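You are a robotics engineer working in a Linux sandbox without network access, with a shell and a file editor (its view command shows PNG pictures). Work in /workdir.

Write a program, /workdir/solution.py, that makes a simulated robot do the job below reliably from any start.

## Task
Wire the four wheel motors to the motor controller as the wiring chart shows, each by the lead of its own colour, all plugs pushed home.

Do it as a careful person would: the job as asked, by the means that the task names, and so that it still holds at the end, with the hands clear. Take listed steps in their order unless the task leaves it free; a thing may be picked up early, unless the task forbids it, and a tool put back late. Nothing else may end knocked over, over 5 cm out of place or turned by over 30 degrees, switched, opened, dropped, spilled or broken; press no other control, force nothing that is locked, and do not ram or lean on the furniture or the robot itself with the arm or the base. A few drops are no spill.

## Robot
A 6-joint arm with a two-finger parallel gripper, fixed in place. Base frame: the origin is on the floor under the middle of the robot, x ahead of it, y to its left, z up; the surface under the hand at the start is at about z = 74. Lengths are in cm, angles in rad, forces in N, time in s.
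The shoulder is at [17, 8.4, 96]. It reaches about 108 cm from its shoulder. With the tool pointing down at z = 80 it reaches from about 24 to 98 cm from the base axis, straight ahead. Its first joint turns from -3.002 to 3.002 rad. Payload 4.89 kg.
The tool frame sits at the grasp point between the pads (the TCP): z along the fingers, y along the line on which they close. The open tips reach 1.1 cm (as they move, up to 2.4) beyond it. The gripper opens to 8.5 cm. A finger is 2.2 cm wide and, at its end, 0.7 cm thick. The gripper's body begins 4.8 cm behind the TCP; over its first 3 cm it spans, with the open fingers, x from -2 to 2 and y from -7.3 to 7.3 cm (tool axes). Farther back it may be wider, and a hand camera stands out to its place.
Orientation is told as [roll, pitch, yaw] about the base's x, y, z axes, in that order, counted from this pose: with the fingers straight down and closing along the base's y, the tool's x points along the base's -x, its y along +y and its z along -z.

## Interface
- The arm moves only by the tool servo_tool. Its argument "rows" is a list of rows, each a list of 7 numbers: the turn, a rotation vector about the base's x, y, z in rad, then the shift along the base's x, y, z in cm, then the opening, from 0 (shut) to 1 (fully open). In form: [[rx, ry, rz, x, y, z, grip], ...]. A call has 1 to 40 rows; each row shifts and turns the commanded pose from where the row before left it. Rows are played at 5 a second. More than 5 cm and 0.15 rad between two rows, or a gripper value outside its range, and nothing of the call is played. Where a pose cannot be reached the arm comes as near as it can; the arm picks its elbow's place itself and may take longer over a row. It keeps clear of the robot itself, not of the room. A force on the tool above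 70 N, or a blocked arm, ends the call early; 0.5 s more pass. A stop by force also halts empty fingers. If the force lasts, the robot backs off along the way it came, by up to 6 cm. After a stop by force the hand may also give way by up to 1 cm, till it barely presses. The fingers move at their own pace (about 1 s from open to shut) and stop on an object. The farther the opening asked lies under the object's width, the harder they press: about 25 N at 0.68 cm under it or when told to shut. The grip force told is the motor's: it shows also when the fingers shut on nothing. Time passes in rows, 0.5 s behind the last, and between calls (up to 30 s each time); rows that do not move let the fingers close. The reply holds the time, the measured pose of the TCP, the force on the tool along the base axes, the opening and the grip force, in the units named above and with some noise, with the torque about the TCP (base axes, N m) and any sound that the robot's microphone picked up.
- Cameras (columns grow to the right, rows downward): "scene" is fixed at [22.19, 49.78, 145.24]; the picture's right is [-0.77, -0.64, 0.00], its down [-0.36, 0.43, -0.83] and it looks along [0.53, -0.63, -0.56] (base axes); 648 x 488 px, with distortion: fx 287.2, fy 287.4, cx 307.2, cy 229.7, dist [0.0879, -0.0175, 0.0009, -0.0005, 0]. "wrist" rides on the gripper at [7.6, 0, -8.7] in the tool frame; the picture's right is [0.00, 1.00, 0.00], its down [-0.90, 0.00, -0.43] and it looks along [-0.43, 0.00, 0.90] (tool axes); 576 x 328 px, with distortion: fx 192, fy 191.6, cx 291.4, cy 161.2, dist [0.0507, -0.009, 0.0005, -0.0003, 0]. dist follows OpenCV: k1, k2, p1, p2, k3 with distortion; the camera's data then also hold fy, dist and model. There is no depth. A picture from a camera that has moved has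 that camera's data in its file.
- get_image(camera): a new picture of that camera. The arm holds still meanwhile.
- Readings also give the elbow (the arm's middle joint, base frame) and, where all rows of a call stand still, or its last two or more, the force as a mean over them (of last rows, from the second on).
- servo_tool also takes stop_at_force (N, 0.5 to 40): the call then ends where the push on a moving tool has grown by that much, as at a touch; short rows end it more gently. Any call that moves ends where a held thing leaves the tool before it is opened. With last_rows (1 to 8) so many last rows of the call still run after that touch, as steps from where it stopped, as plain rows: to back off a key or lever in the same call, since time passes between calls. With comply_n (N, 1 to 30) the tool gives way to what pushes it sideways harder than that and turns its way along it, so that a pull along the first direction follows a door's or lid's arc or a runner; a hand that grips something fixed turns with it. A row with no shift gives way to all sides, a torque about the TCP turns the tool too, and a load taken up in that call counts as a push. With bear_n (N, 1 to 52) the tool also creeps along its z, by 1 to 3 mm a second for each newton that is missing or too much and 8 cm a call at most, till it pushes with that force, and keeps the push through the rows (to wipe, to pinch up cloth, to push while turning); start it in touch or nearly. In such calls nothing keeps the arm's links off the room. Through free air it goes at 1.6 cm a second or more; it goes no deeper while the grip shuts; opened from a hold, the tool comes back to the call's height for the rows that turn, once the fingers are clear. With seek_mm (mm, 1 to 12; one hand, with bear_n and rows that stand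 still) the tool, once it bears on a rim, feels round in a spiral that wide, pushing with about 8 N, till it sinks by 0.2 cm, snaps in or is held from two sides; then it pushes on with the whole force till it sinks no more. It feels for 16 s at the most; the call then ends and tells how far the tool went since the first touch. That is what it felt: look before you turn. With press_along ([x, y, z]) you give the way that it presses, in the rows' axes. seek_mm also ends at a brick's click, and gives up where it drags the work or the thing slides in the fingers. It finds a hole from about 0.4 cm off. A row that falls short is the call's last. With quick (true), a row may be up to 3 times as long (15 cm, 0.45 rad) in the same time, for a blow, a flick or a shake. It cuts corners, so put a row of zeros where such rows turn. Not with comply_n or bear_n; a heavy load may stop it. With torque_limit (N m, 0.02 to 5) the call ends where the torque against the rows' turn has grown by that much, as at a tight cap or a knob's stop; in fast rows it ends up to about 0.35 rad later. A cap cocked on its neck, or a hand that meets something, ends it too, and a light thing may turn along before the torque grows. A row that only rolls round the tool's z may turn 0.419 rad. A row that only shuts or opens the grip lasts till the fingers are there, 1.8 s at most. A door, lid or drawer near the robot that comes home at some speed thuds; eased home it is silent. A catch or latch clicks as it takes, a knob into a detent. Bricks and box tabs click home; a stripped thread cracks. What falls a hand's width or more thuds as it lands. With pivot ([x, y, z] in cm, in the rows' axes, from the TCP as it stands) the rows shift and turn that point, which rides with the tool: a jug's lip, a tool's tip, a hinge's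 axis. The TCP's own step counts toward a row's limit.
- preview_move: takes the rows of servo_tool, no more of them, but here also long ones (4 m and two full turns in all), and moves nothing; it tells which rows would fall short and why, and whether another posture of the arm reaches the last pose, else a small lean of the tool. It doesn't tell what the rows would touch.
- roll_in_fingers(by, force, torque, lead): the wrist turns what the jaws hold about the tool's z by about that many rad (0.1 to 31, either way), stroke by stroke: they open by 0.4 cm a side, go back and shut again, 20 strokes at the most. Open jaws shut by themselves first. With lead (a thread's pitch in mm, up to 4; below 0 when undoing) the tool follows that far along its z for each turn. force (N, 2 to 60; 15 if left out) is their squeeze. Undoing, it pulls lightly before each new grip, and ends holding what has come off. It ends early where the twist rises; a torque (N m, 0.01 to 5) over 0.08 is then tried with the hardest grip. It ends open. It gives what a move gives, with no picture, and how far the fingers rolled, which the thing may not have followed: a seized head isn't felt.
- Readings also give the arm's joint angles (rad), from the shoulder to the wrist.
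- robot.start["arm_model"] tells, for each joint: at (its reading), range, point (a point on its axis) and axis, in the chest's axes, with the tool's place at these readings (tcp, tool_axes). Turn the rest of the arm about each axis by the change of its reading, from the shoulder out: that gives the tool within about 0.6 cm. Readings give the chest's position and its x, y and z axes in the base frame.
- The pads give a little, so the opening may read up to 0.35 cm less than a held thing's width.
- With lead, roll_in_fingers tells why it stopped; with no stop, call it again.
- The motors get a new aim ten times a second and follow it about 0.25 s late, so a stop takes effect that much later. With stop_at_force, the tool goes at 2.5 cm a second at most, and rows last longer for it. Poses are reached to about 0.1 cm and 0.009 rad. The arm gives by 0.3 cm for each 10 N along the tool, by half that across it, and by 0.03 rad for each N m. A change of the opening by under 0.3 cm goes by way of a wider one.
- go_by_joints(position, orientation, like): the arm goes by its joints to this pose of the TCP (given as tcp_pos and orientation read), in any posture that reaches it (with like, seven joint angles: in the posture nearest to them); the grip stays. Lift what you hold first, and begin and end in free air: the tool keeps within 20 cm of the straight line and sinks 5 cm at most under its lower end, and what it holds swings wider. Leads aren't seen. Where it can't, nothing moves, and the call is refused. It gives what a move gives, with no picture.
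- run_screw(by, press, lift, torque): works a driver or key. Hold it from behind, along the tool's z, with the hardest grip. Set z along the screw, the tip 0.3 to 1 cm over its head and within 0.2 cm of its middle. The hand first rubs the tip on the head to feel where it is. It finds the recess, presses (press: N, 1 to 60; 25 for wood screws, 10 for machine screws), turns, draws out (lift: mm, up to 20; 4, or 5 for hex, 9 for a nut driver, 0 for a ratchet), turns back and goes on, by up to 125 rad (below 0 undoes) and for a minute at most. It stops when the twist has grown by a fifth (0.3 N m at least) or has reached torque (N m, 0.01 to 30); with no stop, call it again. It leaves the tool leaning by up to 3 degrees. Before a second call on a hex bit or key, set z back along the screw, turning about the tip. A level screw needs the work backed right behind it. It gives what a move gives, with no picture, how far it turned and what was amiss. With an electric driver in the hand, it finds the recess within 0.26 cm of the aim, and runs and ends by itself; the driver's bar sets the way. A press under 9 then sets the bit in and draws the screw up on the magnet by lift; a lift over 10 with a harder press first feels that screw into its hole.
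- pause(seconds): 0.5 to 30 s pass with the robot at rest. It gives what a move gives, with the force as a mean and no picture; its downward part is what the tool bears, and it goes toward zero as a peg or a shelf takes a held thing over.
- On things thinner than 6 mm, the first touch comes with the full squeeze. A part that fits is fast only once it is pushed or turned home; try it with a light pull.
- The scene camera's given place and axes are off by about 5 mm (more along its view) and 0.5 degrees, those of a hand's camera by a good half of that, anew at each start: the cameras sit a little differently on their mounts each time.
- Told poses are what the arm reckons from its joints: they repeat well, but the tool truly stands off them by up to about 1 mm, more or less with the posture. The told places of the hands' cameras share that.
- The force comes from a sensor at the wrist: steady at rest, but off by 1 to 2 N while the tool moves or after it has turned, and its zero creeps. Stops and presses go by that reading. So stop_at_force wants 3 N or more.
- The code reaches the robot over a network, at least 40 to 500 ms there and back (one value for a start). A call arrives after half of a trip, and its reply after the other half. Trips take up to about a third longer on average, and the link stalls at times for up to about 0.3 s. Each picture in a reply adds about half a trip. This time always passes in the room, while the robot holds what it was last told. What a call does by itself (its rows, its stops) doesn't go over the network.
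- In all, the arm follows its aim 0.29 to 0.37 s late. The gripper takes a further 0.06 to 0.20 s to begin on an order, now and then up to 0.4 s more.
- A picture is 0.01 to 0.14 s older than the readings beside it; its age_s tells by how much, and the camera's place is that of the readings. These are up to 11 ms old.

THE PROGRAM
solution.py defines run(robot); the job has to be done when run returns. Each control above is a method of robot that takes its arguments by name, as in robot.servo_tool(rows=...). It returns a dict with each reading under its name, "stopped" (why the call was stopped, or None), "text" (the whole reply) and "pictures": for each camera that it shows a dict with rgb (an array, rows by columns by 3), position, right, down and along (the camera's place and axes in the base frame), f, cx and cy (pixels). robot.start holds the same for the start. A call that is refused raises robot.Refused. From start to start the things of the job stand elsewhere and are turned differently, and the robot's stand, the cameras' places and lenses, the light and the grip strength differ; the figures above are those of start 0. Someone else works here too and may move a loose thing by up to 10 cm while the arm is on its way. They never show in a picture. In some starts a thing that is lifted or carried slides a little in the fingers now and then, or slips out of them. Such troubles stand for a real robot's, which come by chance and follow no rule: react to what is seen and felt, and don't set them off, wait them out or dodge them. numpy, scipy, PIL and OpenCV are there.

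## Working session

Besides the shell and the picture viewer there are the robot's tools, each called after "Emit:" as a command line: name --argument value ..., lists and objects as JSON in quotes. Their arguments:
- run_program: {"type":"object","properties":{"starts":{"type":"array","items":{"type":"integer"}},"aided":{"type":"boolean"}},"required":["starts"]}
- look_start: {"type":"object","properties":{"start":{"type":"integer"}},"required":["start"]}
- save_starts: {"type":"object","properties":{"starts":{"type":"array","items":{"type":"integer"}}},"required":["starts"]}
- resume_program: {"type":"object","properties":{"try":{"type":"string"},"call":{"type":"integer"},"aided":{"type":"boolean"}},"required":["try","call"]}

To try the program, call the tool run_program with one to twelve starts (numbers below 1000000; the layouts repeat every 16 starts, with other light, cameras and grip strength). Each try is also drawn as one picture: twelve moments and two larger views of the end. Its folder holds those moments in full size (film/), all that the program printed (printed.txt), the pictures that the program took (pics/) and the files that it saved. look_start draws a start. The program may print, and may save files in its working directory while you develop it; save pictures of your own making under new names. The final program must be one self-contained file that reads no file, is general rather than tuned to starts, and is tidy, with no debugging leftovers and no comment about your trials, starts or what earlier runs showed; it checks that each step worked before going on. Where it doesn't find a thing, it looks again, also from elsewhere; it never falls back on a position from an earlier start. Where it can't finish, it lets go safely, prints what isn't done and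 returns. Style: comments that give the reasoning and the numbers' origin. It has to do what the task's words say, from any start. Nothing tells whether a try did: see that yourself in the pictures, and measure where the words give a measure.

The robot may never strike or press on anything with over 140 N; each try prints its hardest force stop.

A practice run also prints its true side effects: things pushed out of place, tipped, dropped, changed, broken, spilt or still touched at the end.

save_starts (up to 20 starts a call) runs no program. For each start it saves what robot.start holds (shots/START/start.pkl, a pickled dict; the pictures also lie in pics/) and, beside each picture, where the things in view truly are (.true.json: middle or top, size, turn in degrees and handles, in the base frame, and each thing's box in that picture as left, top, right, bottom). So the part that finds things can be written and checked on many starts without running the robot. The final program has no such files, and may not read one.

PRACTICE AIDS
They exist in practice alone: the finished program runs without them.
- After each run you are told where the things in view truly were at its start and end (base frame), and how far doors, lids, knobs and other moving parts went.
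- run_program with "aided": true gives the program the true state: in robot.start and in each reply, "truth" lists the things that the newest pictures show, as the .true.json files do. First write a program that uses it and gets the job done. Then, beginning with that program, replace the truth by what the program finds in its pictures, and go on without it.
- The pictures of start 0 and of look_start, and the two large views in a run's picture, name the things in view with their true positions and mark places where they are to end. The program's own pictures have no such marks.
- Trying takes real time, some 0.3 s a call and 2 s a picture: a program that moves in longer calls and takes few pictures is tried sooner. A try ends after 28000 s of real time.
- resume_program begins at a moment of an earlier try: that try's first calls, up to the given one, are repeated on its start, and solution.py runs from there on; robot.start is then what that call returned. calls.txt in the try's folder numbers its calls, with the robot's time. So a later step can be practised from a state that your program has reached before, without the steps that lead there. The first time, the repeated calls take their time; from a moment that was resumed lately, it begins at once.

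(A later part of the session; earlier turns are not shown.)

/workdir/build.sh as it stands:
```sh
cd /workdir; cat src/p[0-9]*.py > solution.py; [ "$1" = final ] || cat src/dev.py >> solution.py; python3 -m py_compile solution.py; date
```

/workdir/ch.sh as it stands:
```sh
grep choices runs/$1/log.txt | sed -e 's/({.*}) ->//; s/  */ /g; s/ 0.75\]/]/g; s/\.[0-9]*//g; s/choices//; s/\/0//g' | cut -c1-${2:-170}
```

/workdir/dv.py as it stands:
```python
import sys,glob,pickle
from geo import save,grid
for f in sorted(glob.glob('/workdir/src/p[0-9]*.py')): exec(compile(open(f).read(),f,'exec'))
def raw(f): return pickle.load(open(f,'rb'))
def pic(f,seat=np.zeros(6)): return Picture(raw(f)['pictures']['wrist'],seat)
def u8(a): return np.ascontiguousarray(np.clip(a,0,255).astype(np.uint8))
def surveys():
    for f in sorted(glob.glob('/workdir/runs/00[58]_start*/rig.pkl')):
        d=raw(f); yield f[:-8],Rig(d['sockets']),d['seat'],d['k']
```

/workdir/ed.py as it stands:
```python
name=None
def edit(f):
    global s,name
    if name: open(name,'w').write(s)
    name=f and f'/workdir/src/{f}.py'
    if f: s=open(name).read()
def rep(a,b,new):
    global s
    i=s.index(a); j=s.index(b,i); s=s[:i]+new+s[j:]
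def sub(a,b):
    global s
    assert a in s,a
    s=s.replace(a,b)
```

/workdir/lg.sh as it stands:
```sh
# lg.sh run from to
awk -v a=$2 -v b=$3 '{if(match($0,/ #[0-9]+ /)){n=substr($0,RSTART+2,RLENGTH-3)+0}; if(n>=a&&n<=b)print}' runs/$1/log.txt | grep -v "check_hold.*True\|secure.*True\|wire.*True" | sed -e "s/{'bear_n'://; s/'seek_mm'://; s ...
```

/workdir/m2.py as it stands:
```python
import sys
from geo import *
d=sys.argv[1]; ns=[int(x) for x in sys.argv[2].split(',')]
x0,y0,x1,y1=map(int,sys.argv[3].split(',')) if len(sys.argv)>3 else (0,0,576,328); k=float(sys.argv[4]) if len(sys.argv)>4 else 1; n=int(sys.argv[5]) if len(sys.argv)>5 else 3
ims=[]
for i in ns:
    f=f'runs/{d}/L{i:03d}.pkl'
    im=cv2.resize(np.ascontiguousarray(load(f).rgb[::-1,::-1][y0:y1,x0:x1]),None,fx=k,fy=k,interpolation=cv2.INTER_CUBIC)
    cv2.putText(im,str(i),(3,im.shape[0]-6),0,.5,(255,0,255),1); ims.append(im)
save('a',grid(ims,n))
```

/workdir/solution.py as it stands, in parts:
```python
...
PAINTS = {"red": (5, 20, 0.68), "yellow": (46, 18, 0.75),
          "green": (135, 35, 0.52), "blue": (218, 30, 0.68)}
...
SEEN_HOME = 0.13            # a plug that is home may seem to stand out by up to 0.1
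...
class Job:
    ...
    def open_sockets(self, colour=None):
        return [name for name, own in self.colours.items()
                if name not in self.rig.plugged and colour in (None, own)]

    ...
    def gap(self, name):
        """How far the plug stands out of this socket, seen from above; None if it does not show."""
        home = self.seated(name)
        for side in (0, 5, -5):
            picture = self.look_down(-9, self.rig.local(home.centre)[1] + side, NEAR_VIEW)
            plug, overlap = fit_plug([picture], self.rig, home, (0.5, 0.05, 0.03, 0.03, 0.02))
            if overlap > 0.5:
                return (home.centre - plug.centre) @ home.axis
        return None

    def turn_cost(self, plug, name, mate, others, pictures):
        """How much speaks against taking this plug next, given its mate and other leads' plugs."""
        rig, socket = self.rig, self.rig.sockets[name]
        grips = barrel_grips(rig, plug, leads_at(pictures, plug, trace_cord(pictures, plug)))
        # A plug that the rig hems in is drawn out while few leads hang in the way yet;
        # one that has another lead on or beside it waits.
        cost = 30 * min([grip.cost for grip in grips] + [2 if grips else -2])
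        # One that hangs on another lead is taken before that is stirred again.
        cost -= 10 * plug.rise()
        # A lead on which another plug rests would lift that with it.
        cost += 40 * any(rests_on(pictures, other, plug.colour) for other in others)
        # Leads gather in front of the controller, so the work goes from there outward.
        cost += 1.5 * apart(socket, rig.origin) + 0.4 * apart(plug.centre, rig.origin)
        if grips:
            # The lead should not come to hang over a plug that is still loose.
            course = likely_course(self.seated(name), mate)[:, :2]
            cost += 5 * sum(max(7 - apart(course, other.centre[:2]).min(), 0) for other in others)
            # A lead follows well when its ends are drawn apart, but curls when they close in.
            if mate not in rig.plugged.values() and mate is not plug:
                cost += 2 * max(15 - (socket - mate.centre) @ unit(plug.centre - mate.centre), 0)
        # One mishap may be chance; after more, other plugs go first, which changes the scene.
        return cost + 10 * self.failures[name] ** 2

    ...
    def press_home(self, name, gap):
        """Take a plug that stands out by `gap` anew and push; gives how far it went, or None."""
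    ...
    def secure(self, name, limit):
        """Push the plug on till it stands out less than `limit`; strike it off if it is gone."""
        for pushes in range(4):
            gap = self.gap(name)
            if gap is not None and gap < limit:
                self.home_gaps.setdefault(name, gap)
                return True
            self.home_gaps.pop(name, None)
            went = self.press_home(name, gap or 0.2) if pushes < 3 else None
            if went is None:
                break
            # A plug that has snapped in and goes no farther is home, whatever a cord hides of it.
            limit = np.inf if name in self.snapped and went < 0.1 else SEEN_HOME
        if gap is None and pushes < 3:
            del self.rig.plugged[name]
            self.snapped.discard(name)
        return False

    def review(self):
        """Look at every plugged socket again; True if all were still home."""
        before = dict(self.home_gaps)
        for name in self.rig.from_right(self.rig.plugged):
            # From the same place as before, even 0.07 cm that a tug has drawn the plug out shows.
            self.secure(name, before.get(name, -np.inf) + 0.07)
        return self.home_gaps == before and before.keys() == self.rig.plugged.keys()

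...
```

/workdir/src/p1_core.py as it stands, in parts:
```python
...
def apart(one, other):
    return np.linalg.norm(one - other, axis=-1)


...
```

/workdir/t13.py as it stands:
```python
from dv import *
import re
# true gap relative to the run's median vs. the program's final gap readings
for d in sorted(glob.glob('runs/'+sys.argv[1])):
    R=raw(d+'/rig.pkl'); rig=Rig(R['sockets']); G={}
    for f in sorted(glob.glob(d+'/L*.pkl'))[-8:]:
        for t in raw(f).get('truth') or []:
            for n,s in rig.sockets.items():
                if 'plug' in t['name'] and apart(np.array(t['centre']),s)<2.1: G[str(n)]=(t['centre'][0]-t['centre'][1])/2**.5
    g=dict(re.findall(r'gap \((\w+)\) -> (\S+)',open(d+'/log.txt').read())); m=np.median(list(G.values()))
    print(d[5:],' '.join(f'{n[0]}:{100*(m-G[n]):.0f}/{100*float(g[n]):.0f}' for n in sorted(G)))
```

Emit:
run_program --starts '[68,71,79,80,83,86,92,94]' --aided true

```text
start 68: the program ran to its end; ended at 918 s after 530 calls; force stops 0; side effects: none; picture: runs/015_start68/film.png
truly, at the start (base frame, cm): red motor lead middle [58.8, -24.8, 74.3]; red plug middle [77.4, -24.2, 74.7], turned -140.0 degrees; red plug middle [55.3, -43.0, 74.7], turned -140.0 degrees; yellow motor lead middle [63.4, -28.5, 74.3]; yellow plug middle [75.7, -31.3, 74.7], turned -151.0 degrees; yellow plug middle [59.1, -40.4, 74.7], turned -151.0 degrees; green motor lead middle [25.0, -61.0, 74.3]; green plug middle [29.5, -72.8, 74.7], turned -111.0 degrees; green plug middle [36.2, -55.0, 74.7], turned -111.0 degrees; blue motor lead middle [21.2, -55.2, 74.3]; blue plug middle [21.6, -73.8, 74.7], turned -128.0 degrees; blue plug middle [39.3, -50.9, 74.7], turned -128.0 degrees
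truly, at the end (base frame, cm): red motor lead middle [52.4, -37.7, 76.3]; red plug middle [71.3, -33.2, 80.1], turned -135.0 degrees; red plug middle [47.8, -56.6, 79.5], turned -136.0 degrees; yellow motor lead middle [51.7, -39.9, 78.4]; yellow plug middle [62.1, -42.3, 80.1], turned -135.0 degrees; yellow plug middle [54.2, -50.3, 79.5], turned -135.0 degrees; green motor lead middle [41.8, -59.3, 82.5]; green plug middle [36.7, -67.8, 80.0], turned -136.0 degrees; green plug middle [51.0, -53.5, 79.5], turned -135.0 degrees; blue motor lead middle [27.7, -60.1, 76.5]; blue plug middle [27.4, -77.0, 80.1], turned -135.0 degrees; blue plug middle [44.6, -59.8, 79.5], turned -135.0 degrees
All eight plugs are home.
cpu 22 mem 205 pics 125 draw_clear+@21 S@68 thud@98 D@98 press_home+@113 review@117

start 71: the program ran to its end; ended at 1233 s after 564 calls; force stops 0; side effects: none; picture: runs/015_start71/film.png
truly, at the start (base frame, cm): red motor lead middle [55.6, -5.3, 74.3]; red plug middle [73.9, -1.8, 74.7], turned -130.0 degrees; red plug middle [55.0, -23.9, 74.7], turned -130.0 degrees; yellow motor lead middle [66.3, -8.8, 74.3]; yellow plug middle [78.9, -7.7, 74.7], turned -134.0 degrees; yellow plug middle [65.8, -21.5, 74.7], turned -134.0 degrees; green motor lead middle [34.1, -35.5, 74.3]; green plug middle [25.9, -45.1, 74.7], turned -172.0 degrees; green plug middle [44.7, -42.4, 74.7], turned -172.0 degrees; blue motor lead middle [16.9, -45.9, 74.3]; blue plug middle [20.4, -64.2, 74.7], turned -118.0 degrees; blue plug middle [34.1, -38.7, 74.8], turned -118.0 degrees
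truly, at the end (base frame, cm): red motor lead middle [56.0, -20.0, 76.3]; red plug middle [74.9, -15.4, 80.0], turned -135.0 degrees; red plug middle [51.4, -38.9, 79.5], turned -136.0 degrees; yellow motor lead middle [55.3, -22.2, 78.3]; yellow plug middle [65.7, -24.6, 80.1], turned -135.0 degrees; yellow plug middle [57.7, -32.6, 79.5], turned -135.0 degrees; green motor lead middle [41.8, -37.3, 78.1]; green plug middle [40.2, -50.1, 80.0], turned -135.0 degrees; green plug middle [54.5, -35.8, 79.5], turned -135.0 degrees; blue motor lead middle [31.3, -42.3, 76.5]; blue plug middle [31.0, -59.3, 80.0], turned -135.0 degrees; blue plug middle [48.2, -42.2, 79.5], turned -135.0 degrees
All eight plugs are home.
cpu 24 mem 205 pics 132 thud@24 D@24 S@31 draw_clear+@40 S@57 thud@77 D@77 S@84 press_home+@86 S@94 S@104 thud@114 D@114 S@121 press_home+@123

start 79: the program ran to its end; ended at 1031 s after 582 calls; force stops 0; side effects: none; picture: runs/015_start79/film.png
truly, at the start (base frame, cm): red motor lead middle [52.2, -5.1, 73.9]; red plug middle [68.2, 4.2, 74.7], turned -111.0 degrees; red plug middle [57.9, -22.8, 74.7], turned -111.0 degrees; yellow motor lead middle [69.3, -9.4, 74.3]; yellow plug middle [81.9, -9.7, 74.7], turned -140.0 degrees; yellow plug middle [67.3, -21.9, 74.7], turned -140.0 degrees; green motor lead middle [21.7, -41.1, 74.3]; green plug middle [22.8, -53.7, 74.7], turned -126.0 degrees; green plug middle [34.0, -38.4, 74.7], turned -126.0 degrees; blue motor lead middle [30.9, -49.4, 74.2]; blue plug middle [33.6, -67.9, 74.7], turned -121.0 degrees; blue plug middle [48.7, -43.1, 74.7], turned -121.0 degrees
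truly, at the end (base frame, cm): red motor lead middle [59.5, -16.5, 76.3]; red plug middle [78.4, -11.9, 80.0], turned -135.0 degrees; red plug middle [54.9, -35.4, 79.5], turned -135.0 degrees; yellow motor lead middle [58.9, -18.7, 77.9]; yellow plug middle [69.2, -21.1, 80.0], turned -136.0 degrees; yellow plug middle [61.2, -29.1, 79.5], turned -135.0 degrees; green motor lead middle [45.2, -33.7, 78.7]; green plug middle [43.8, -46.6, 80.0], turned -136.0 degrees; green plug middle [58.0, -32.3, 79.5], turned -135.0 degrees; blue motor lead middle [34.3, -38.9, 76.6]; blue plug middle [34.5, -55.8, 80.0], turned -135.0 degrees; blue plug middle [51.7, -38.6, 79.5], turned -135.0 degrees
All eight plugs are home.
cpu 30 mem 205 pics 133 draw_clear+@20 draw_clear+@26 S@43 draw_clear+@52 S@59 press_home+@61 S@69 thud@79 D@79 S@86 S@96 press_home+@98 S@106 draw_clear+@115

start 80: the program ran to its end; ended at 929 s after 533 calls; force stops 0; side effects: none; picture: runs/015_start80/film.png
truly, at the start (base frame, cm): red motor lead middle [58.7, -16.9, 74.3]; red plug middle [76.3, -10.9, 74.8], turned -122.0 degrees; red plug middle [60.8, -35.5, 74.7], turned -122.0 degrees; yellow motor lead middle [72.0, -13.0, 74.3]; yellow plug middle [84.2, -16.4, 74.7], turned -154.0 degrees; yellow plug middle [67.0, -24.7, 74.7], turned -154.0 degrees; green motor lead middle [26.5, -65.0, 74.4]; green plug middle [33.0, -75.6, 74.7], turned -98.0 degrees; green plug middle [36.4, -57.0, 74.8], turned -98.0 degrees; blue motor lead middle [28.1, -64.2, 74.3]; blue plug middle [30.7, -83.1, 74.7], turned -127.0 degrees; blue plug middle [45.2, -58.0, 74.7], turned -120.0 degrees
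truly, at the end (base frame, cm): red motor lead middle [58.8, -31.6, 76.1]; red plug middle [78.4, -26.1, 80.0], turned -135.0 degrees; red plug middle [54.9, -49.6, 79.5], turned -135.0 degrees; yellow motor lead middle [58.9, -33.3, 77.1]; yellow plug middle [69.2, -35.3, 80.0], turned -135.0 degrees; yellow plug middle [61.2, -43.2, 79.5], turned -134.0 degrees; green motor lead middle [45.3, -48.0, 78.2]; green plug middle [43.7, -60.7, 80.0], turned -135.0 degrees; green plug middle [58.0, -46.4, 79.5], turned -135.0 degrees; blue motor lead middle [34.7, -53.0, 76.5]; blue plug middle [34.5, -69.9, 80.0], turned -135.0 degrees; blue plug middle [51.7, -52.8, 79.5], turned -135.0 degrees
All eight plugs are home.
cpu 22 mem 205 pics 123 thud@31 D@31 S@38 thud@68 D@68 S@75 S@95 D@105 S@112

start 83: the program ran to its end; ended at 1098 s after 556 calls; force stops 0; side effects: none; picture: runs/015_start83/film.png
truly, at the start (base frame, cm): red motor lead middle [47.9, -15.3, 73.7]; red plug middle [65.9, -19.6, 74.7], turned -154.0 degrees; red plug middle [39.9, -32.0, 74.7], turned -154.0 degrees; yellow motor lead middle [62.7, -16.6, 74.3]; yellow plug middle [75.2, -18.1, 74.7], turned -146.0 degrees; yellow plug middle [59.5, -28.8, 74.7], turned -146.0 degrees; green motor lead middle [21.1, -52.4, 74.3]; green plug middle [14.2, -63.0, 74.7], turned -164.0 degrees; green plug middle [32.5, -57.9, 74.7], turned -164.0 degrees; blue motor lead middle [15.2, -50.1, 74.0]; blue plug middle [19.8, -68.1, 74.7], turned -114.0 degrees; blue plug middle [31.7, -41.7, 74.7], turned -114.0 degrees
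truly, at the end (base frame, cm): red motor lead middle [52.1, -31.0, 76.6]; red plug middle [71.3, -26.1, 80.0], turned -135.0 degrees; red plug middle [47.8, -49.6, 79.5], turned -135.0 degrees; yellow motor lead middle [52.2, -32.9, 77.3]; yellow plug middle [62.1, -35.3, 80.1], turned -134.0 degrees; yellow plug middle [54.2, -43.2, 79.5], turned -134.0 degrees; green motor lead middle [38.3, -47.9, 78.3]; green plug middle [36.7, -60.7, 80.1], turned -135.0 degrees; green plug middle [51.0, -46.4, 79.5], turned -135.0 degrees; blue motor lead middle [27.6, -53.0, 76.6]; blue plug middle [27.5, -69.9, 80.1], turned -135.0 degrees; blue plug middle [44.6, -52.8, 79.5], turned -135.0 degrees
All eight plugs are home.
cpu 23 mem 205 pics 130 S@22 S@42 S@52 press_home+@54 draw_clear+@61 thud@68 D@68 S@75 press_home+@77 thud@95 D@95 S@102 thud@112 D@112

start 86: the program ran to its end; ended at 963 s after 526 calls; force stops 0; side effects: none; picture: runs/015_start86/film.png
truly, at the start (base frame, cm): red motor lead middle [52.3, -11.4, 74.3]; red plug middle [70.8, -13.3, 74.7], turned -147.0 degrees; red plug middle [46.5, -29.1, 74.7], turned -147.0 degrees; yellow motor lead middle [52.7, -19.7, 74.3]; yellow plug middle [64.1, -14.3, 74.7], turned -114.0 degrees; yellow plug middle [56.5, -31.7, 74.7], turned -114.0 degrees; green motor lead middle [21.3, -35.0, 74.2]; green plug middle [20.9, -47.6, 74.8], turned -133.0 degrees; green plug middle [33.9, -33.8, 74.7], turned -133.0 degrees; blue motor lead middle [25.3, -46.5, 74.3]; blue plug middle [30.0, -65.3, 74.7], turned -116.0 degrees; blue plug middle [42.9, -39.3, 74.7], turned -116.0 degrees
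truly, at the end (base frame, cm): red motor lead middle [56.0, -20.1, 76.3]; red plug middle [74.9, -15.5, 80.0], turned -135.0 degrees; red plug middle [51.3, -39.0, 79.5], turned -135.0 degrees; yellow motor lead middle [55.2, -22.2, 78.4]; yellow plug middle [65.6, -24.6, 80.1], turned -135.0 degrees; yellow plug middle [57.7, -32.6, 79.5], turned -135.0 degrees; green motor lead middle [42.0, -37.1, 81.2]; green plug middle [40.2, -50.1, 80.1], turned -135.0 degrees; green plug middle [54.5, -35.8, 79.5], turned -135.0 degrees; blue motor lead middle [30.9, -41.4, 76.7]; blue plug middle [31.0, -59.3, 80.0], turned -135.0 degrees; blue plug middle [48.1, -42.2, 79.5], turned -135.0 degrees
All eight plugs are home.
cpu 23 mem 205 pics 122 S@21 D@31 S@38 draw_clear+@57 S@64 press_home+@66 thud@94 D@94 S@111

start 92: the program ran to its end; ended at 957 s after 550 calls; force stops 0; side effects: none; picture: runs/015_start92/film.png
truly, at the start (base frame, cm): red motor lead middle [48.3, -19.4, 74.3]; red plug middle [66.7, -17.1, 74.7], turned -134.0 degrees; red plug middle [46.5, -38.0, 74.7], turned -134.0 degrees; yellow motor lead middle [59.9, -11.9, 74.4]; yellow plug middle [71.9, -13.8, 74.7], turned -150.0 degrees; yellow plug middle [57.3, -24.1, 74.7], turned -144.0 degrees; green motor lead middle [16.0, -40.1, 74.3]; green plug middle [20.5, -51.2, 74.7], turned -108.0 degrees; green plug middle [27.3, -35.1, 74.7], turned -114.0 degrees; blue motor lead middle [16.7, -45.3, 74.2]; blue plug middle [8.0, -61.1, 74.7], turned -154.0 degrees; blue plug middle [34.7, -50.7, 74.7], turned -158.0 degrees
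truly, at the end (base frame, cm): red motor lead middle [48.9, -27.1, 76.3]; red plug middle [67.8, -22.6, 80.0], turned -135.0 degrees; red plug middle [44.3, -46.1, 79.5], turned -135.0 degrees; yellow motor lead middle [48.1, -29.3, 78.2]; yellow plug middle [58.6, -31.7, 80.1], turned -134.0 degrees; yellow plug middle [50.6, -39.7, 79.5], turned -135.0 degrees; green motor lead middle [34.6, -44.3, 78.6]; green plug middle [33.1, -57.2, 80.0], turned -135.0 degrees; green plug middle [47.4, -42.9, 79.5], turned -135.0 degrees; blue motor lead middle [24.2, -49.3, 76.3]; blue plug middle [23.9, -66.4, 79.9], turned -135.0 degrees; blue plug middle [41.1, -49.2, 79.5], turned -135.0 degrees
All eight plugs are home.
cpu 26 mem 205 pics 128 S@22 S@32 press_home+@34 thud@42 D@42 S@49 draw_clear+@58 S@75 S@85 pinch@94 draw_clear+@100

start 94: the program ran to its end; ended at 1086 s after 622 calls; force stops 0; side effects: none; picture: runs/015_start94/film.png
truly, at the start (base frame, cm): red motor lead middle [68.8, -8.7, 74.3]; red plug middle [87.3, -10.4, 74.7], turned -147.0 degrees; red plug middle [63.1, -26.4, 74.7], turned -147.0 degrees; yellow motor lead middle [52.0, -19.1, 74.3]; yellow plug middle [62.2, -11.6, 74.7], turned -102.0 degrees; yellow plug middle [58.2, -30.2, 74.7], turned -102.0 degrees; green motor lead middle [32.3, -43.7, 74.3]; green plug middle [36.4, -55.6, 74.7], turned -112.0 degrees; green plug middle [43.6, -38.0, 74.7], turned -112.0 degrees; blue motor lead middle [19.7, -45.1, 74.3]; blue plug middle [22.4, -63.5, 74.7], turned -120.0 degrees; blue plug middle [37.1, -38.5, 74.8], turned -121.0 degrees
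truly, at the end (base frame, cm): red motor lead middle [56.7, -19.5, 76.5]; red plug middle [74.9, -15.5, 80.0], turned -135.0 degrees; red plug middle [51.3, -38.9, 79.6], turned -135.0 degrees; yellow motor lead middle [55.3, -22.7, 77.3]; yellow plug middle [65.7, -24.6, 80.1], turned -135.0 degrees; yellow plug middle [57.7, -32.6, 79.5], turned -134.0 degrees; green motor lead middle [41.9, -37.3, 77.9]; green plug middle [40.2, -50.1, 79.9], turned -135.0 degrees; green plug middle [54.5, -35.8, 79.5], turned -135.0 degrees; blue motor lead middle [31.2, -42.3, 76.5]; blue plug middle [31.0, -59.3, 80.1], turned -135.0 degrees; blue plug middle [48.2, -42.2, 79.5], turned -135.0 degrees
All eight plugs are home.
cpu 32 mem 205 pics 143 draw_clear+@21 thud@28 D@28 draw_clear+@34 S@41 S@61 press_home+@64 thud@72 D@72 S@79 thud@99 D@99 S@106 press_home+@108 draw_clear+@115 S@132
```

```bash
cd /workdir && python3 - <<'EOF'
from dv import *
for d in ('015_start68','015_start86'):
    last=None
    for f in sorted(glob.glob(f'runs/{d}/L*.pkl')):
        for t in raw(f)['truth']:
            if t['name']=='green motor lead':
                s=np.array(t['centre'])
                if last is None or apart(s,last)>1.5: print(d,f[-7:-4],s,t['top_z']); last=s
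EOF
sh lg.sh 015_start68 93 118; python3 m2.py 015_start68 96,103,104,106,107,111,118,119,120 0,0,576,328 0.9 3
```

```text
015_start68 000 [ 25.  -61.   74.3] 74.7
015_start68 058 [ 34.2 -51.   76. ] 79.5
015_start68 059 [ 37.3 -53.2  76.3] 79.7
015_start68 068 [ 36.4 -52.2  79. ] 80.1
015_start68 069 [ 38.1 -55.   78.9] 80.2
015_start68 078 [ 38.5 -56.8  80.1] 80.9
015_start68 079 [ 42.8 -60.2  84. ] 87.5
015_start68 080 [ 41.8 -59.3  82.5] 84.7
015_start86 000 [ 21.3 -35.   74.2] 74.8
015_start86 048 [ 35.6 -30.9  76.2] 79.4
015_start86 049 [ 39.3 -33.7  76.4] 79.6
015_start86 074 [ 40.  -34.6  78.5] 79.9
015_start86 075 [ 41.7 -37.3  78.6] 80.2
015_start86 084 [ 42.  -37.1  81.2] 83.1
731 #95 choices ({'red': [<<run_path>.Plug object at 0x7f367df41b50>]}) -> ((63.07 r[-7.37 38.49 0.75]@45/0 red))
735 #97 close_look (r[-7.37 38.49 0.75]@45/0) -> (r[-7.37 38.53 0.75]@45/0)
735 #97 cheapest () -> grip[-7.58 38.31] lean0.15 op3.2 c0.00 e0.0
747 #97 pinch (grip[-7.58 38.31] lean0.15 op3.2 c0.00 e0.0 1.15 1.70) -> True
747 hold: fit [0. 0. 0.] tilt -0>-0 held [-0.35 0. 2.02] true [ 0.03 -0.04 0.05] tilt 90
755 st [-8.19 35.46 10.96] {} ['heard: thud'] op 2.35 [2.02, 0.56, 0.8]
756 FAULT drop
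759 #98 carry (red) -> False
762 #98 lay_down () -> None
762 #98 wire (r[-7.37 38.49 0.75]@45/0 red) -> False
772 #102 choices ({'red': [<<run_path>.Plug object at 0x7f366828c5d0>]}) -> ((71.46 r[-5.83 34.69 0.75]@32/0 red))
779 #104 close_look (r[-5.83 34.69 0.75]@32/0) -> (r[-5.8 34.79 0.75]@30/0)
779 #104 cheapest () -> grip[-6.06 34.64] lean0.15 op3.2 c0.00 e0.0
791 #104 pinch (grip[-6.06 34.64] lean0.15 op3.2 c0.00 e0.0 1.15 1.70) -> True
791 hold: fit [0. 0. 0.] tilt -0>-0 held [-0.38 0. 2.07] true [ 0.01 -0.05 -0.05] tilt 90
799 #105 carry (red) -> True
799 hold: fit [0. 0. 0.] tilt -0>-0 held [-0.38 0. 2.07] true [-0.01 -0.07 0.01] tilt 90
804 st [-3.11 31.03 7.99] {F4} op 1.48 
809 st [-2.07 31.05 8.12] 15, 3} sank ['went: [0.53, -0.5, 0.1]', 'heard: snap'] op 1.48 [-3.64, 6.31, 1.56]
810 st [-2.06 31.05 8.13] {F10} op 1.48 
810 #106 insert (red) -> True
815 #107 gap (red) -> 0.01
826 #107 pinch (grip[-1.93 31.02] lean0.15 op2.6 c0.00 e0.0 1.10 1.80) -> True
843 st [-2.36 31.05 7.73] 20, 1} ['went: [0.03, 0.01, 0.0]'] op 1.48 [-5.91, 5.37, 0.32]
846 #107 press_home (red 0.01) -> 0.01
848 #108 gap (red) -> -0.02
852 #109 gap (blue) -> -0.09
854 #110 gap (green) -> -0.07
856 #111 gap (3) -> 0.01
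858 #112 gap (2) -> 0.02
860 #113 gap (1) -> 0.17
870 #113 pinch (grip[-2.07 2.25] lean0.15 op2.6 c0.00 e0.0 1.10 1.80) -> True
888 st [-2.37 2.32 7.25] 20, 1} ['went: [0.12, -0.05, 0.01]'] op 1.48 [-6.41, 5.07, -1.06]
891 #113 press_home (1 0.17) -> 0.12
892 #114 gap (1) -> 0.07
894 #115 gap (0) -> 0.02
896 #116 gap (yellow) -> -0.01
898 #117 gap (red) -> -0.00
898 #117 review () -> False
903 #118 gap (blue) -> -0.09
```

View /workdir/v/a.png

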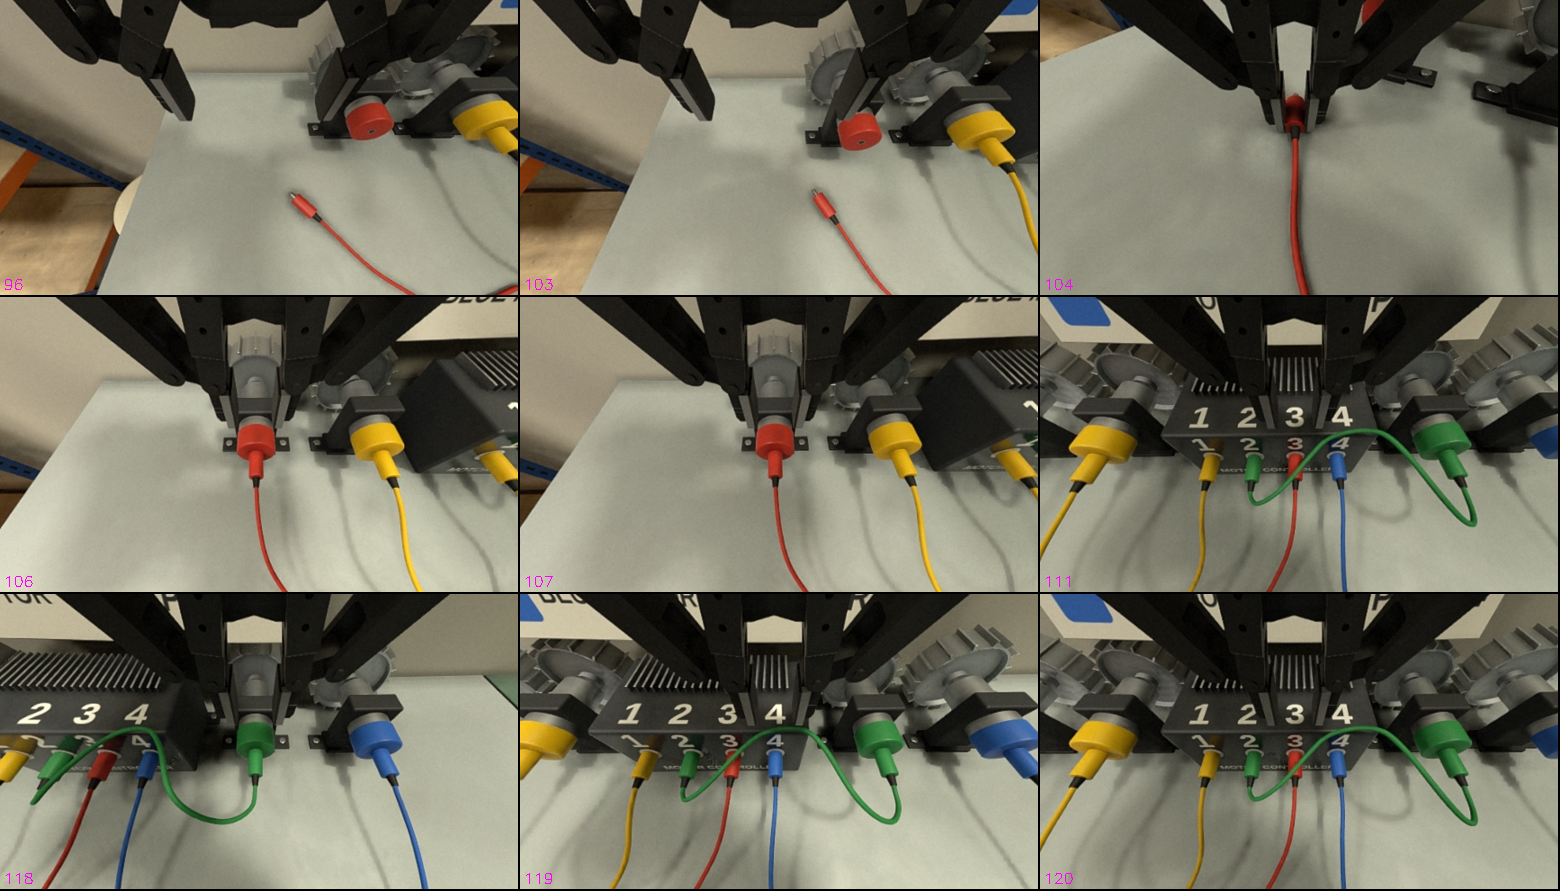

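```bash
cd /workdir && sh lg.sh 015_start68 75 80; sh lg.sh 015_start86 81 86; python3 m2.py 015_start68 75,77,78,79 0,0,576,328 0.7 4; cp v/a.png v/1.png;  python3 m2.py 015_start86 81,83,84,86 0,0,576,328 0.7 4;python3 -c "
import cv2,numpy as np
cv2.imwrite('v/a.png',np.vstack([cv2.imread(f'v/{n}.png') for n in '1a']))"
```

```text
546 #75 choices ({'red': [<<run_path>.Plug object at 0x7f367df419d0>], 'blue': [<<run_path>.Plug object at 0x7f366828d950>, <<run_path>.Plug object at 0x7f366828dcd0>]}) 
553 #77 close_look (b[-11.54 -4.21 0.75]@7/0) -> (b[-11.57 -4.16 0.75]@8/0)
553 #77 cheapest () -> grip[-11.86 -4.2 ] lean0.15 op3.2 c0.56 e3.5
568 #77 pinch (grip[-11.86 -4.2 ] lean0.15 op3.2 c0.56 e3.5 1.15 1.70) -> True
568 hold: fit [0. 0. 0.] tilt -0>-0 held [-0.23 0. 2.2 ] true [0.01 0.05 0.05] tilt 90
577 #78 carry (3) -> True
577 hold: fit [0. 0. 0.] tilt 0>0 held [-0.23 0. 2.2 ] true [-0.04 -0.02 0.01] tilt 90
582 st [-2.99 -6.73 7.61] {F4} op 1.48 
586 st [-1.88 -6.78 7.74] 15, 3} sank ['went: [0.58, -0.59, 0.11]', 'heard: snap'] op 1.48 [-4.28, 7.63, 1.27]
588 st [-1.88 -6.78 7.74] {F10} op 1.48 
588 #79 insert (3) -> True
593 #80 gap (3) -> -0.00
604 #80 pinch (grip[-1.91 -6.75] lean0.15 op2.6 c0.00 e0.0 1.10 1.80) -> True
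621 st [-2.32 -6.76 7.28] 20, 1} ['went: [0.02, -0.02, 0.0]'] op 1.48 [-2.6, 8.65, 0.7]
625 #80 press_home (3 -0.00) -> 0.03
626 #81 choices ({'red': [<<run_path>.Plug object at 0x7fc0549e29d0>], 'blue': [<<run_path>.Plug object at 0x7fc0549e3350>, <<run_path>.Plug object at 0x7fc0549e1c50>]}) 
634 #83 close_look (b[-7.2 -8.43 0.75]@20/0) -> (b[-7.18 -8.44 0.75]@19/0)
634 #83 cheapest () -> grip[-7.46 -8.54] lean0.15 op3.2 c0.00 e0.0
646 #83 pinch (grip[-7.46 -8.54] lean0.15 op3.2 c0.00 e0.0 1.15 1.70) -> True
646 hold: fit [0. 0. 0.] tilt 0>0 held [-0.34 0. 2.01] true [ 0.03 0.02 -0.05] tilt 90
655 #84 carry (3) -> True
655 hold: fit [0. 0. 0.] tilt -0>-0 held [-0.34 0. 2.01] true [ 0.07 0.05 -0.03] tilt 90
661 st [-2.73 -6.72 7.46] {F4} op 1.48 
669 st [-2.08 -6.63 7.57] 15, 3} sank ['went: [0.52, -0.38, 0.12]', 'heard: snap'] op 1.48 [-5.56, 5.23, -0.2]
672 st [-2.06 -6.63 7.58] {F10} op 1.48 
672 #85 insert (3) -> True
677 #86 gap (3) -> 0.03
688 #86 pinch (grip[-1.94 -6.75] lean0.15 op2.6 c0.00 e0.0 1.10 1.80) -> True
706 st [-2.32 -6.69 7.23] 20, 1} ['went: [0.06, -0.04, -0.01]'] op 1.48 [-4.58, 6.17, -1.39]
710 #86 press_home (3 0.03) -> 0.07
```

View /workdir/v/a.png

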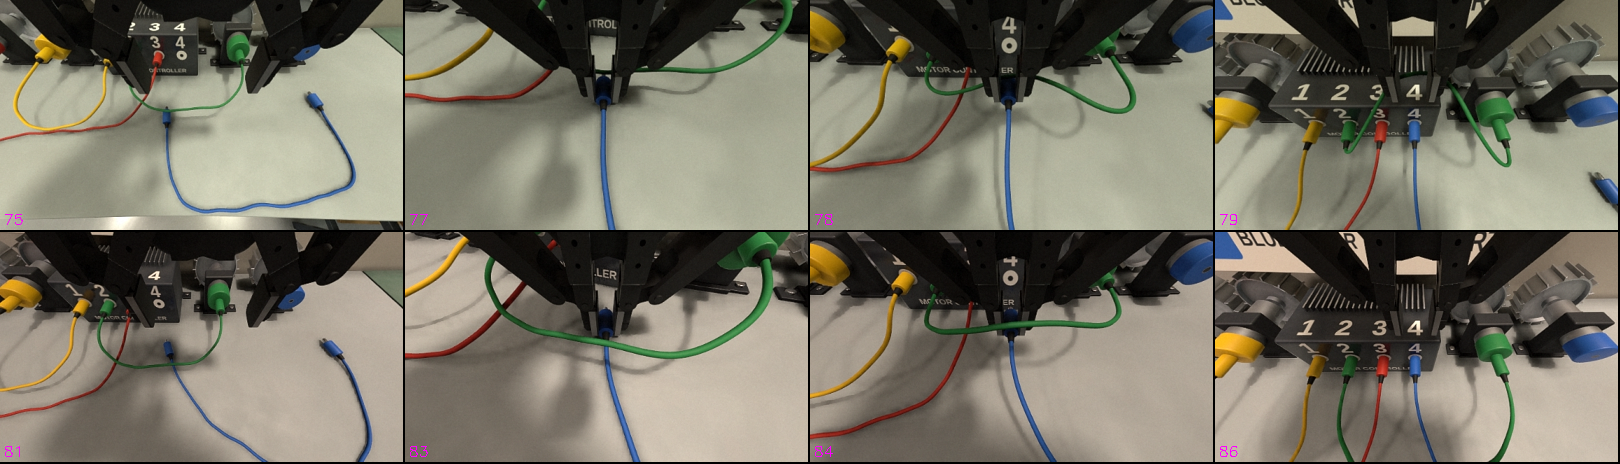

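```bash
cd /workdir && sh ch.sh 015_start68 150 | sed -n 3,6p; sh ch.sh 015_start86 150 | sed -n 4,7p; grep -h "press_home" runs/015_*/log.txt | awk '{print $NF}' | sort -n | uniq -c | awk '{printf "%s:%s ",$2,$1}'; python3 t13.py '015_*'
```

```text
181 #35  ((45 y[-4 16]@12 0) (50 b[-11 -4]@8 3) (52 g[-10 -9]@24 1) (62 g[ -2 -26]@25 green) (83 b[ -7 -32]@9 blue) (131 y[-5 37]@19 yellow) (136 r[-7
270 #45  ((41 y[-8 30]@35 yellow) (51 g[-10 -9]@24 1) (56 b[-11 -4]@8 3) (65 g[ -2 -26]@24 green) (83 b[ -7 -32]@7 blue) (104 r[-7 38]@47 red))
360 #55  ((53 g[-10 -9]@24 1) (56 b[-11 -4]@8 3) (64 g[ -2 -26]@26 green) (74 r[-7 38]@46 red) (83 b[ -7 -32]@8 blue))
456 #65  ((55 g[ -6 -20]@-29 green) (60 b[ -7 -32]@8 blue) (69 b[-11 -4]@8 3) (74 r[-7 38]@44 red))
295 #45  ((18 g[-17 -10]@1 1) (38 y[-9 24]@8 yellow) (41 b[ 2 -35]@23 blue) (57 g[-16 -29]@3 green) (79 r[-5 29]@7 red) (79 b[-7 -8]@19 3))
392 #55  ((1 b[ 2 -35]@20 blue) (38 y[-9 24]@7 yellow) (39 g[-16 -22]@-70 green) (42 b[-7 -8]@19 3) (79 r[-5 29]@6 red))
435 #61  ((38 y[-9 24]@7 yellow) (39 g[-16 -22]@-71 green) (40 b[-7 -8]@19 3) (79 r[-5 29]@7 red) (86 b[ -6 -38]@15 blue))
532 #71  ((39 g[-16 -22]@-69 green) (41 b[-7 -8]@19 3) (59 r[-5 29]@8 red) (86 b[ -6 -38]@16 blue))
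0.00:3 0.01:33 0.02:10 0.03:4 0.04:2 0.06:1 0.07:1 0.12:1 0.35:1 0.40:1 0.43:1 0.47:2 0.55:1 0.56:1 0.57:1 0.58:1 0.59:1 015_start68 0:-4/3 1:-4/5 2:4/1 3:4/0 b:4/-9 g:-4/-7 r:-4/-0 y:4/-0
015_start71 0:0/-0 1:0/7 2:0/0 3:-7/1 b:0/-5 g:0/-4 r:0/1 y:0/1
015_start79 0:0/1 1:0/7 2:0/3 3:0/3 b:0/-2 g:-7/-7 r:0/-0 y:0/1
015_start80 0:4/4 1:4/5 2:-4/4 3:-4/5 b:4/-6 g:4/-1 r:-4/7 y:-4/-0
015_start83 0:0/2 1:0/7 2:0/1 3:0/4 b:0/-6 g:0/-6 r:0/1 y:0/-0
015_start86 0:-0/3 1:0/4 2:0/-0 3:-0/1 b:0/-6 g:-0/-8 r:-7/-1 y:7/-5
015_start92 0:0/4 1:0/7 2:-7/2 3:0/3 b:0/-2 g:0/-5 r:-7/3 y:0/1
015_start94 0:0/2 1:0/2 2:7/4 3:-7/3 b:0/-12 g:0/-2 r:-7/-2 y:0/-4
```

```bash
cd /workdir && cat > e.py <<'EOF'
from ed import *
edit('p5_job')
sub('''            # A lead follows well when its ends are drawn apart, but curls when they close in.
            if mate not in rig.plugged.values() and mate is not plug:
''','''            if mate in rig.plugged.values():
                # An arch that is closed across an empty port is in the way of that port's plug.
                ports = [rig.sockets[port] for port in self.open_sockets() if port not in PAINTS]
                cost += 20 * any((port - socket) @ (port - mate.centre) < 0 for port in ports)
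            elif mate is not plug:
                # A lead follows well when its ends are drawn apart, but curls when they close in.
''')
sub('''"""How far the plug stands out of this socket, seen from above; None if it does not show."""''','''"""How far the plug stands out of this socket, seen from above; infinite if none shows."""''')
sub('''                return (home.centre - plug.centre) @ home.axis
        return None''','''                return (home.centre - plug.centre) @ home.axis
        return np.inf''')
rep('''        for pushes in range(4):''','''    def review(self)''','''        for _ in range(4):
            gap = self.gap(name)
            if gap <= limit:
                self.home_gaps.setdefault(name, min(gap, SEEN_HOME))
                return True
            self.home_gaps.pop(name, None)
            went = self.press_home(name, 0.2 if np.isinf(gap) else gap)
            if np.isinf(gap) and went is None:      # neither seen nor felt
                del self.rig.plugged[name]
                self.snapped.discard(name)
                break
            # A plug that has snapped in and goes no farther is home, whatever a cord hides of it.
            firm = name in self.snapped and went is not None and went < 0.1
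            limit = np.inf if firm else SEEN_HOME
        return False

''')
sub('''"""Push the plug on till it stands out less than `limit`; strike it off if it is gone."""''','''"""Push the plug on till it stands out by `limit` at most; strike it off if it is gone."""''')
edit(None)
EOF
python3 e.py; sh build.sh final; awk 'length>100' solution.py; sed -n '/^class Job/,$p' solution.py | sed -n '/# ---- handling/,$p'
```

```text
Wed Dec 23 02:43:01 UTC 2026
    # ---- handling

    def pinch(self, grip, least, most):
        """Go down and shut; True if the fingers then hold something of a width in this range."""
        hand = self.hand
        hand.opening = grip.opening
        hover, *between, _ = grip.way_in()
        if hand.move(hover, grip.axes) and all(hand.move(place, step=1.5, rest=3, stop_at_force=6)
                                               for place in between):
            unloaded = hand.force()
            hand.move(grip.place, step=0.25, rest=2, stop_at_force=4)
            # A tip may have come down on a cord. The arm gives 0.03 cm a newton: take that back.
            load = (hand.force() - unloaded) @ UP
            if load > 1.5:
                hand.move(hand.place + (0.05 + 0.03 * load) * UP)
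            if apart(hand.place, grip.place) < 0.45 and least < hand.grip(0) < most:
                return True
        self.let_go()
        return False

    def let_go(self):
        """Open just enough to pass between plugged neighbours and draw back along the fingers."""
        hand = self.hand
        hand.grip(max(2.6, hand.reading["opening"] + 0.5))
        self.held = None
        rise = max(BENCH + HOVER + TIP_REACH - hand.place[2], 0)
        if not hand.move(hand.place - rise * hand.axes[:, 2], step=2.0, rest=1):
            hand.move(at_height(hand.place, HOVER + TIP_REACH), step=2.0)

    def way_out(self, plug):
        """The shift that takes a plug straight out from beside or under the rig."""
        depth = self.rig.local(plug.along([-NOSE, NOSE]))[:, 0].max()
        return -max(depth + 2.0, 0) * self.rig.inward

    def draw_clear(self, plug, cord, taken):
        """Draw a crowded plug to a free spot by its cord; False if there is no way to try it."""
        hand, rig = self.hand, self.rig
        grip = cheapest(hand, cord_grips(rig, cord, taken))
        if grip is None or grip.cost > 3.5:
            return False
        anchors = [mate.along(-4) for mate in rig.plugged.values() if mate.colour == plug.colour]

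        def cost(shift):
            moved = Plug(plug.colour, at_height(plug.centre + shift, BARREL_RADIUS), plug.axis)
            depth = rig.local(moved.centre)[0]
            crowding = (4 * cover(taken, moved.centre, moved.heading, 3.0, 5.0, CORD_RADIUS, 1.1)
                        + 12 * cover(taken, moved.centre, moved.heading, 3.0, 5.0, 1.2, LEAD_TOP))
            # The fingers should not sweep through a hanging lead on their way either.
            crowding += 15 * sum(cover(taken, spot, moved.heading, 2.0, 2.5, 2.0, LEAD_TOP)
                                 for spot in grip.spot + np.outer([0.4, 0.7, 1], shift))
            # Within 18 cm of its plugged end even a short lead hangs slack.
            taut = sum(max(apart(grip.spot + shift, anchor) - max(apart(grip.spot, anchor), 18), 0)
                       for anchor in anchors)
            astray = max(depth + 5.5, 5.5 - BENCH_FRONT - depth, 0)     # near the rig or the edge
            pushing = unit(shift) @ unit(plug.centre - grip.spot)       # a cord only pulls well
            return 0.1 * np.linalg.norm(shift) + pushing + crowding + 0.3 * taut + astray

        shifts = [length * way for length in (5, 7, 9.5, 12) for way in compass(12)]
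        # A hanging plug has to be lifted over the lead that it hangs on.
        lifted = grip.place + (3.0 if plug.hangs() else 0.7) * UP
        shift = next((shift for shift in sorted(shifts, key=cost)[:12]
                      if hand.can_reach((lifted, grip.axes), (lifted + shift, grip.axes))), None)
        if shift is None:
            return False
        if self.pinch(grip, 0.04, 1.0):
            if hand.move(lifted, step=0.5):
                hand.tow(lifted + shift)
            hand.move(at_height(hand.place, TIP_REACH + 0.45), step=0.3, stop_at_force=4)
            self.let_go()
        return True

    def in_hand(self):
        """The held plug in the base frame."""
        place, axes = self.hand.measured()
        return Plug(self.held.colour, place + axes @ self.held.centre, axes @ self.held.axis)

    def hold(self, plug):
        """Note that the fingers hold this plug; the pads centre it and turn it their way."""
        place, axes = self.hand.measured()
        between_pads = axes * [1, 0, 1]
        self.held = Plug(plug.colour, (plug.centre - place) @ between_pads,
                         plug.axis @ between_pads)

    def holding(self):
        return abs(self.hand.reading["opening"] - 2 * BARREL_RADIUS) < 0.4

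    def pose_for(self, tip):
        """The pose that holds the plug level, square to the rig, with the end of its pin there."""
        axes = tool_axes(self.rig.heading, np.clip(np.arcsin(self.held.axis[2]), 0, 0.55))
        return tip - axes @ self.held.along(NOSE), axes

    def carry(self, name):
        """Lift the plug and bring it in front of its socket; a snagged lead stops the move."""
        hand, rig = self.hand, self.rig
        plug = self.in_hand()
        out = self.way_out(plug)
        wait = rig.sockets[name] - STANDOFF * rig.inward
        way = [(hand.place + out + (BENCH + CARRY_HEIGHT - plug.centre[2]) * UP, hand.axes),
               self.pose_for(at_height(wait, CARRY_HEIGHT)), self.pose_for(wait)]
        if out.any():
            way = [(hand.place + shift, hand.axes) for shift in (0.8 * UP, out + 1.5 * UP)] + way
        return all(hand.tow(*pose) and self.holding() for pose in way)

    def check_hold(self, play):
        """See where the plug sits in the fingers now; False if it cannot be pushed in like this."""
        reckoned = self.in_hand()
        seen, overlap = fit_plug([self.hand.look()], self.rig, reckoned, play, held=True)
        # In the fingers' shade the picture may put the pin up to 0.45 cm off, so it counts only
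        # beyond that; less is within what feeling for the hole makes good.
        slid = apart(seen.along(NOSE), reckoned.along(NOSE)) > 0.45
        if not self.holding() or overlap < (0.75 if slid else 0.4):
            return False
        if slid:
            self.hold(seen)
        free_front = -self.held.along(BARREL_HALF)[0] - FINGER_HALF_WIDTH
        return 0.1 < free_front < 1.9 and -0.15 < self.held.axis[2] < 0.6

    def insert(self, name):
        """Push the held plug into its socket; True once the pin is in far enough to carry it."""
        hand, inward = self.hand, self.rig.inward
        play = (0, 0, 0.15, 0, 0.03)
        for search in (3, 6, 8):
            if not self.check_hold(play):
                return False
            mouth, axes = self.pose_for(self.rig.sockets[name])
            if not hand.move(mouth - 0.8 * inward, axes, step=0.5, stop_at_force=5):
                return False
            snaps = hand.heard.count("snap")
            hand.move(mouth + 1.2 * inward, step=0.12, stop_at_force=4)
            touch = (hand.place - mouth) @ inward
            sunk = hand.press(inward, 15, search) if hand.heard.count("snap") == snaps else 0
            # Going on by more than the pin's length, the plug has keeled over in the fingers.
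            caught = "sank" in str(hand.reading["stopped"]) and 0.2 < sunk < 1.1
            if self.holding() and (caught or hand.heard.count("snap") > snaps):
                hand.move(hand.place + 0.8 * inward, step=0.08, stop_at_force=10)
                if hand.heard.count("snap") > snaps:
                    self.snapped.add(name)
                return True
            wait = mouth - STANDOFF * inward
            if not (self.holding() and hand.move(wait, axes, step=0.5, rest=2)):
                return False
            # The pin met the face, which tells where the plug sits lengthwise; what the next
            # picture shows beyond that is a slide up or down.
            self.hold(self.in_hand().changed(np.array([-touch, 0, 0, 0, 0])))
            play = (0, 0, 0.3, 0, 0.06)
        return False

    def lay_down(self):
        """Put a held plug back on the bench, clear of the rig, and let go."""
        hand = self.hand
        if self.held and self.holding():
            hand.move(hand.place + 2 * self.way_out(self.in_hand()), step=0.5, stop_at_force=6)
            drop = self.in_hand().centre[2] - BENCH - BARREL_RADIUS - 0.1
            hand.move(hand.place - drop * UP, step=0.4, stop_at_force=4)
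        self.let_go()

    def press_home(self, name, gap):
        """Take a plug that stands out by `gap` anew and push; gives how far it went, or None."""
        hand = self.hand
        spot = self.seated(name).along(-gap - 0.5)
        if not self.pinch(Grip(spot, self.rig.heading, LEAN, 2.6, spot[2] - BENCH - 0.8), 1.1, 1.8):
            return None
        snaps = hand.heard.count("snap")
        went = hand.press(self.rig.inward, 20, 1)
        if hand.heard.count("snap") > snaps:
            self.snapped.add(name)
        self.let_go()
        return went

    def secure(self, name, limit):
        """Push the plug on till it stands out by `limit` at most; strike it off if it is gone."""
        for _ in range(4):
            gap = self.gap(name)
            if gap <= limit:
                self.home_gaps.setdefault(name, min(gap, SEEN_HOME))
                return True
            self.home_gaps.pop(name, None)
            went = self.press_home(name, 0.2 if np.isinf(gap) else gap)
            if np.isinf(gap) and went is None:      # neither seen nor felt
                del self.rig.plugged[name]
                self.snapped.discard(name)
                break
            # A plug that has snapped in and goes no farther is home, whatever a cord hides of it.
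            firm = name in self.snapped and went is not None and went < 0.1
            limit = np.inf if firm else SEEN_HOME
        return False

    def review(self):
        """Look at every plugged socket again; True if all were still home."""
        before = dict(self.home_gaps)
        for name in self.rig.from_right(self.rig.plugged):
            # From the same place as before, even 0.07 cm that a tug has drawn the plug out shows.
            self.secure(name, before.get(name, -np.inf) + 0.07)
        return self.home_gaps == before and before.keys() == self.rig.plugged.keys()

    def wire(self, plug, name, pictures):
        """One go at this plug, to get it home or to a better place; False if that went amiss."""
        hand, rig = self.hand, self.rig
        plug, near = self.close_look(plug)
        if plug is None:
            return False
        cord = trace_cord(near + pictures, plug)
        taken = leads_at(near + pictures, plug, cord)
        grip = cheapest(hand, barrel_grips(rig, plug, taken))
        # Neither way of dealing with a crowded plug goes on for ever: each draw makes a poorer
        # grip acceptable, and after two grips that missed none is. The next look tells the result.
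        tolerance = self.tolerance[name]
        if (grip is None or grip.cost > tolerance) and self.draw_clear(plug, cord, taken):
            self.tolerance[name] = max(1.5 * tolerance, 1)
            return tolerance < 2
        if grip is None or not self.pinch(grip, 1.15, 1.7):
            self.tolerance[name] = min(tolerance, 1) - 0.6
            return False
        self.tolerance[name] = 1.0
        # While the plug still lies on the bench, a picture tells where it sits lengthwise.
        self.hold(plug)
        if not (self.check_hold((0.5, 0, 0, 0, 0.02)) and self.carry(name) and self.insert(name)):
            self.lay_down()
            return False
        self.let_go()
        rig.plugged[name] = self.seated(name)
        # Under a side load the pin may jam short of home; a fresh grip is free of that.
        return self.secure(name, -np.inf)

    def work(self):
        """Wire until a last look finds all eight plugs home."""
        goes = searches = 0
        for _ in range(5):
            while self.open_sockets():
                loose, pictures = self.overview()
                choices = self.choices(loose, pictures)
                goes, searches = goes + 1, 0 if choices else searches + 1
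                if searches == 2:
                    raise GiveUp("a plug is nowhere to be seen on the bench")
                if goes > 6 * len(self.colours):
                    raise GiveUp("six goes a plug were not enough")
                if choices:
                    _, plug, name = choices[0]
                    pops = self.hand.heard.count("pop")     # the sound of a plug leaving a socket
                    self.failures[name] += not self.wire(plug, name, pictures)
                    if self.hand.heard.count("pop") > pops:
                        self.review()
            if self.review():
                return
        raise GiveUp("not all plugs stay home")


def run(robot):
    hand, job = Hand(robot), None
    try:
        rig = survey(hand)
        job = Job(hand, rig, read_chart(hand, rig))
        job.work()
        print("All eight plugs are home.")
    except (GiveUp, robot.Refused) as reason:
        missing = [name for name in job.colours if name not in job.home_gaps] if job else "all"
        print(f"Not done: {reason}. Sockets without their plug: {missing}")
    if job:
        if hand.opening == 0:
            job.lay_down()
        hand.move(job.rig.point(-14, 0, 26), tool_axes(job.rig.heading, 0.1))
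```

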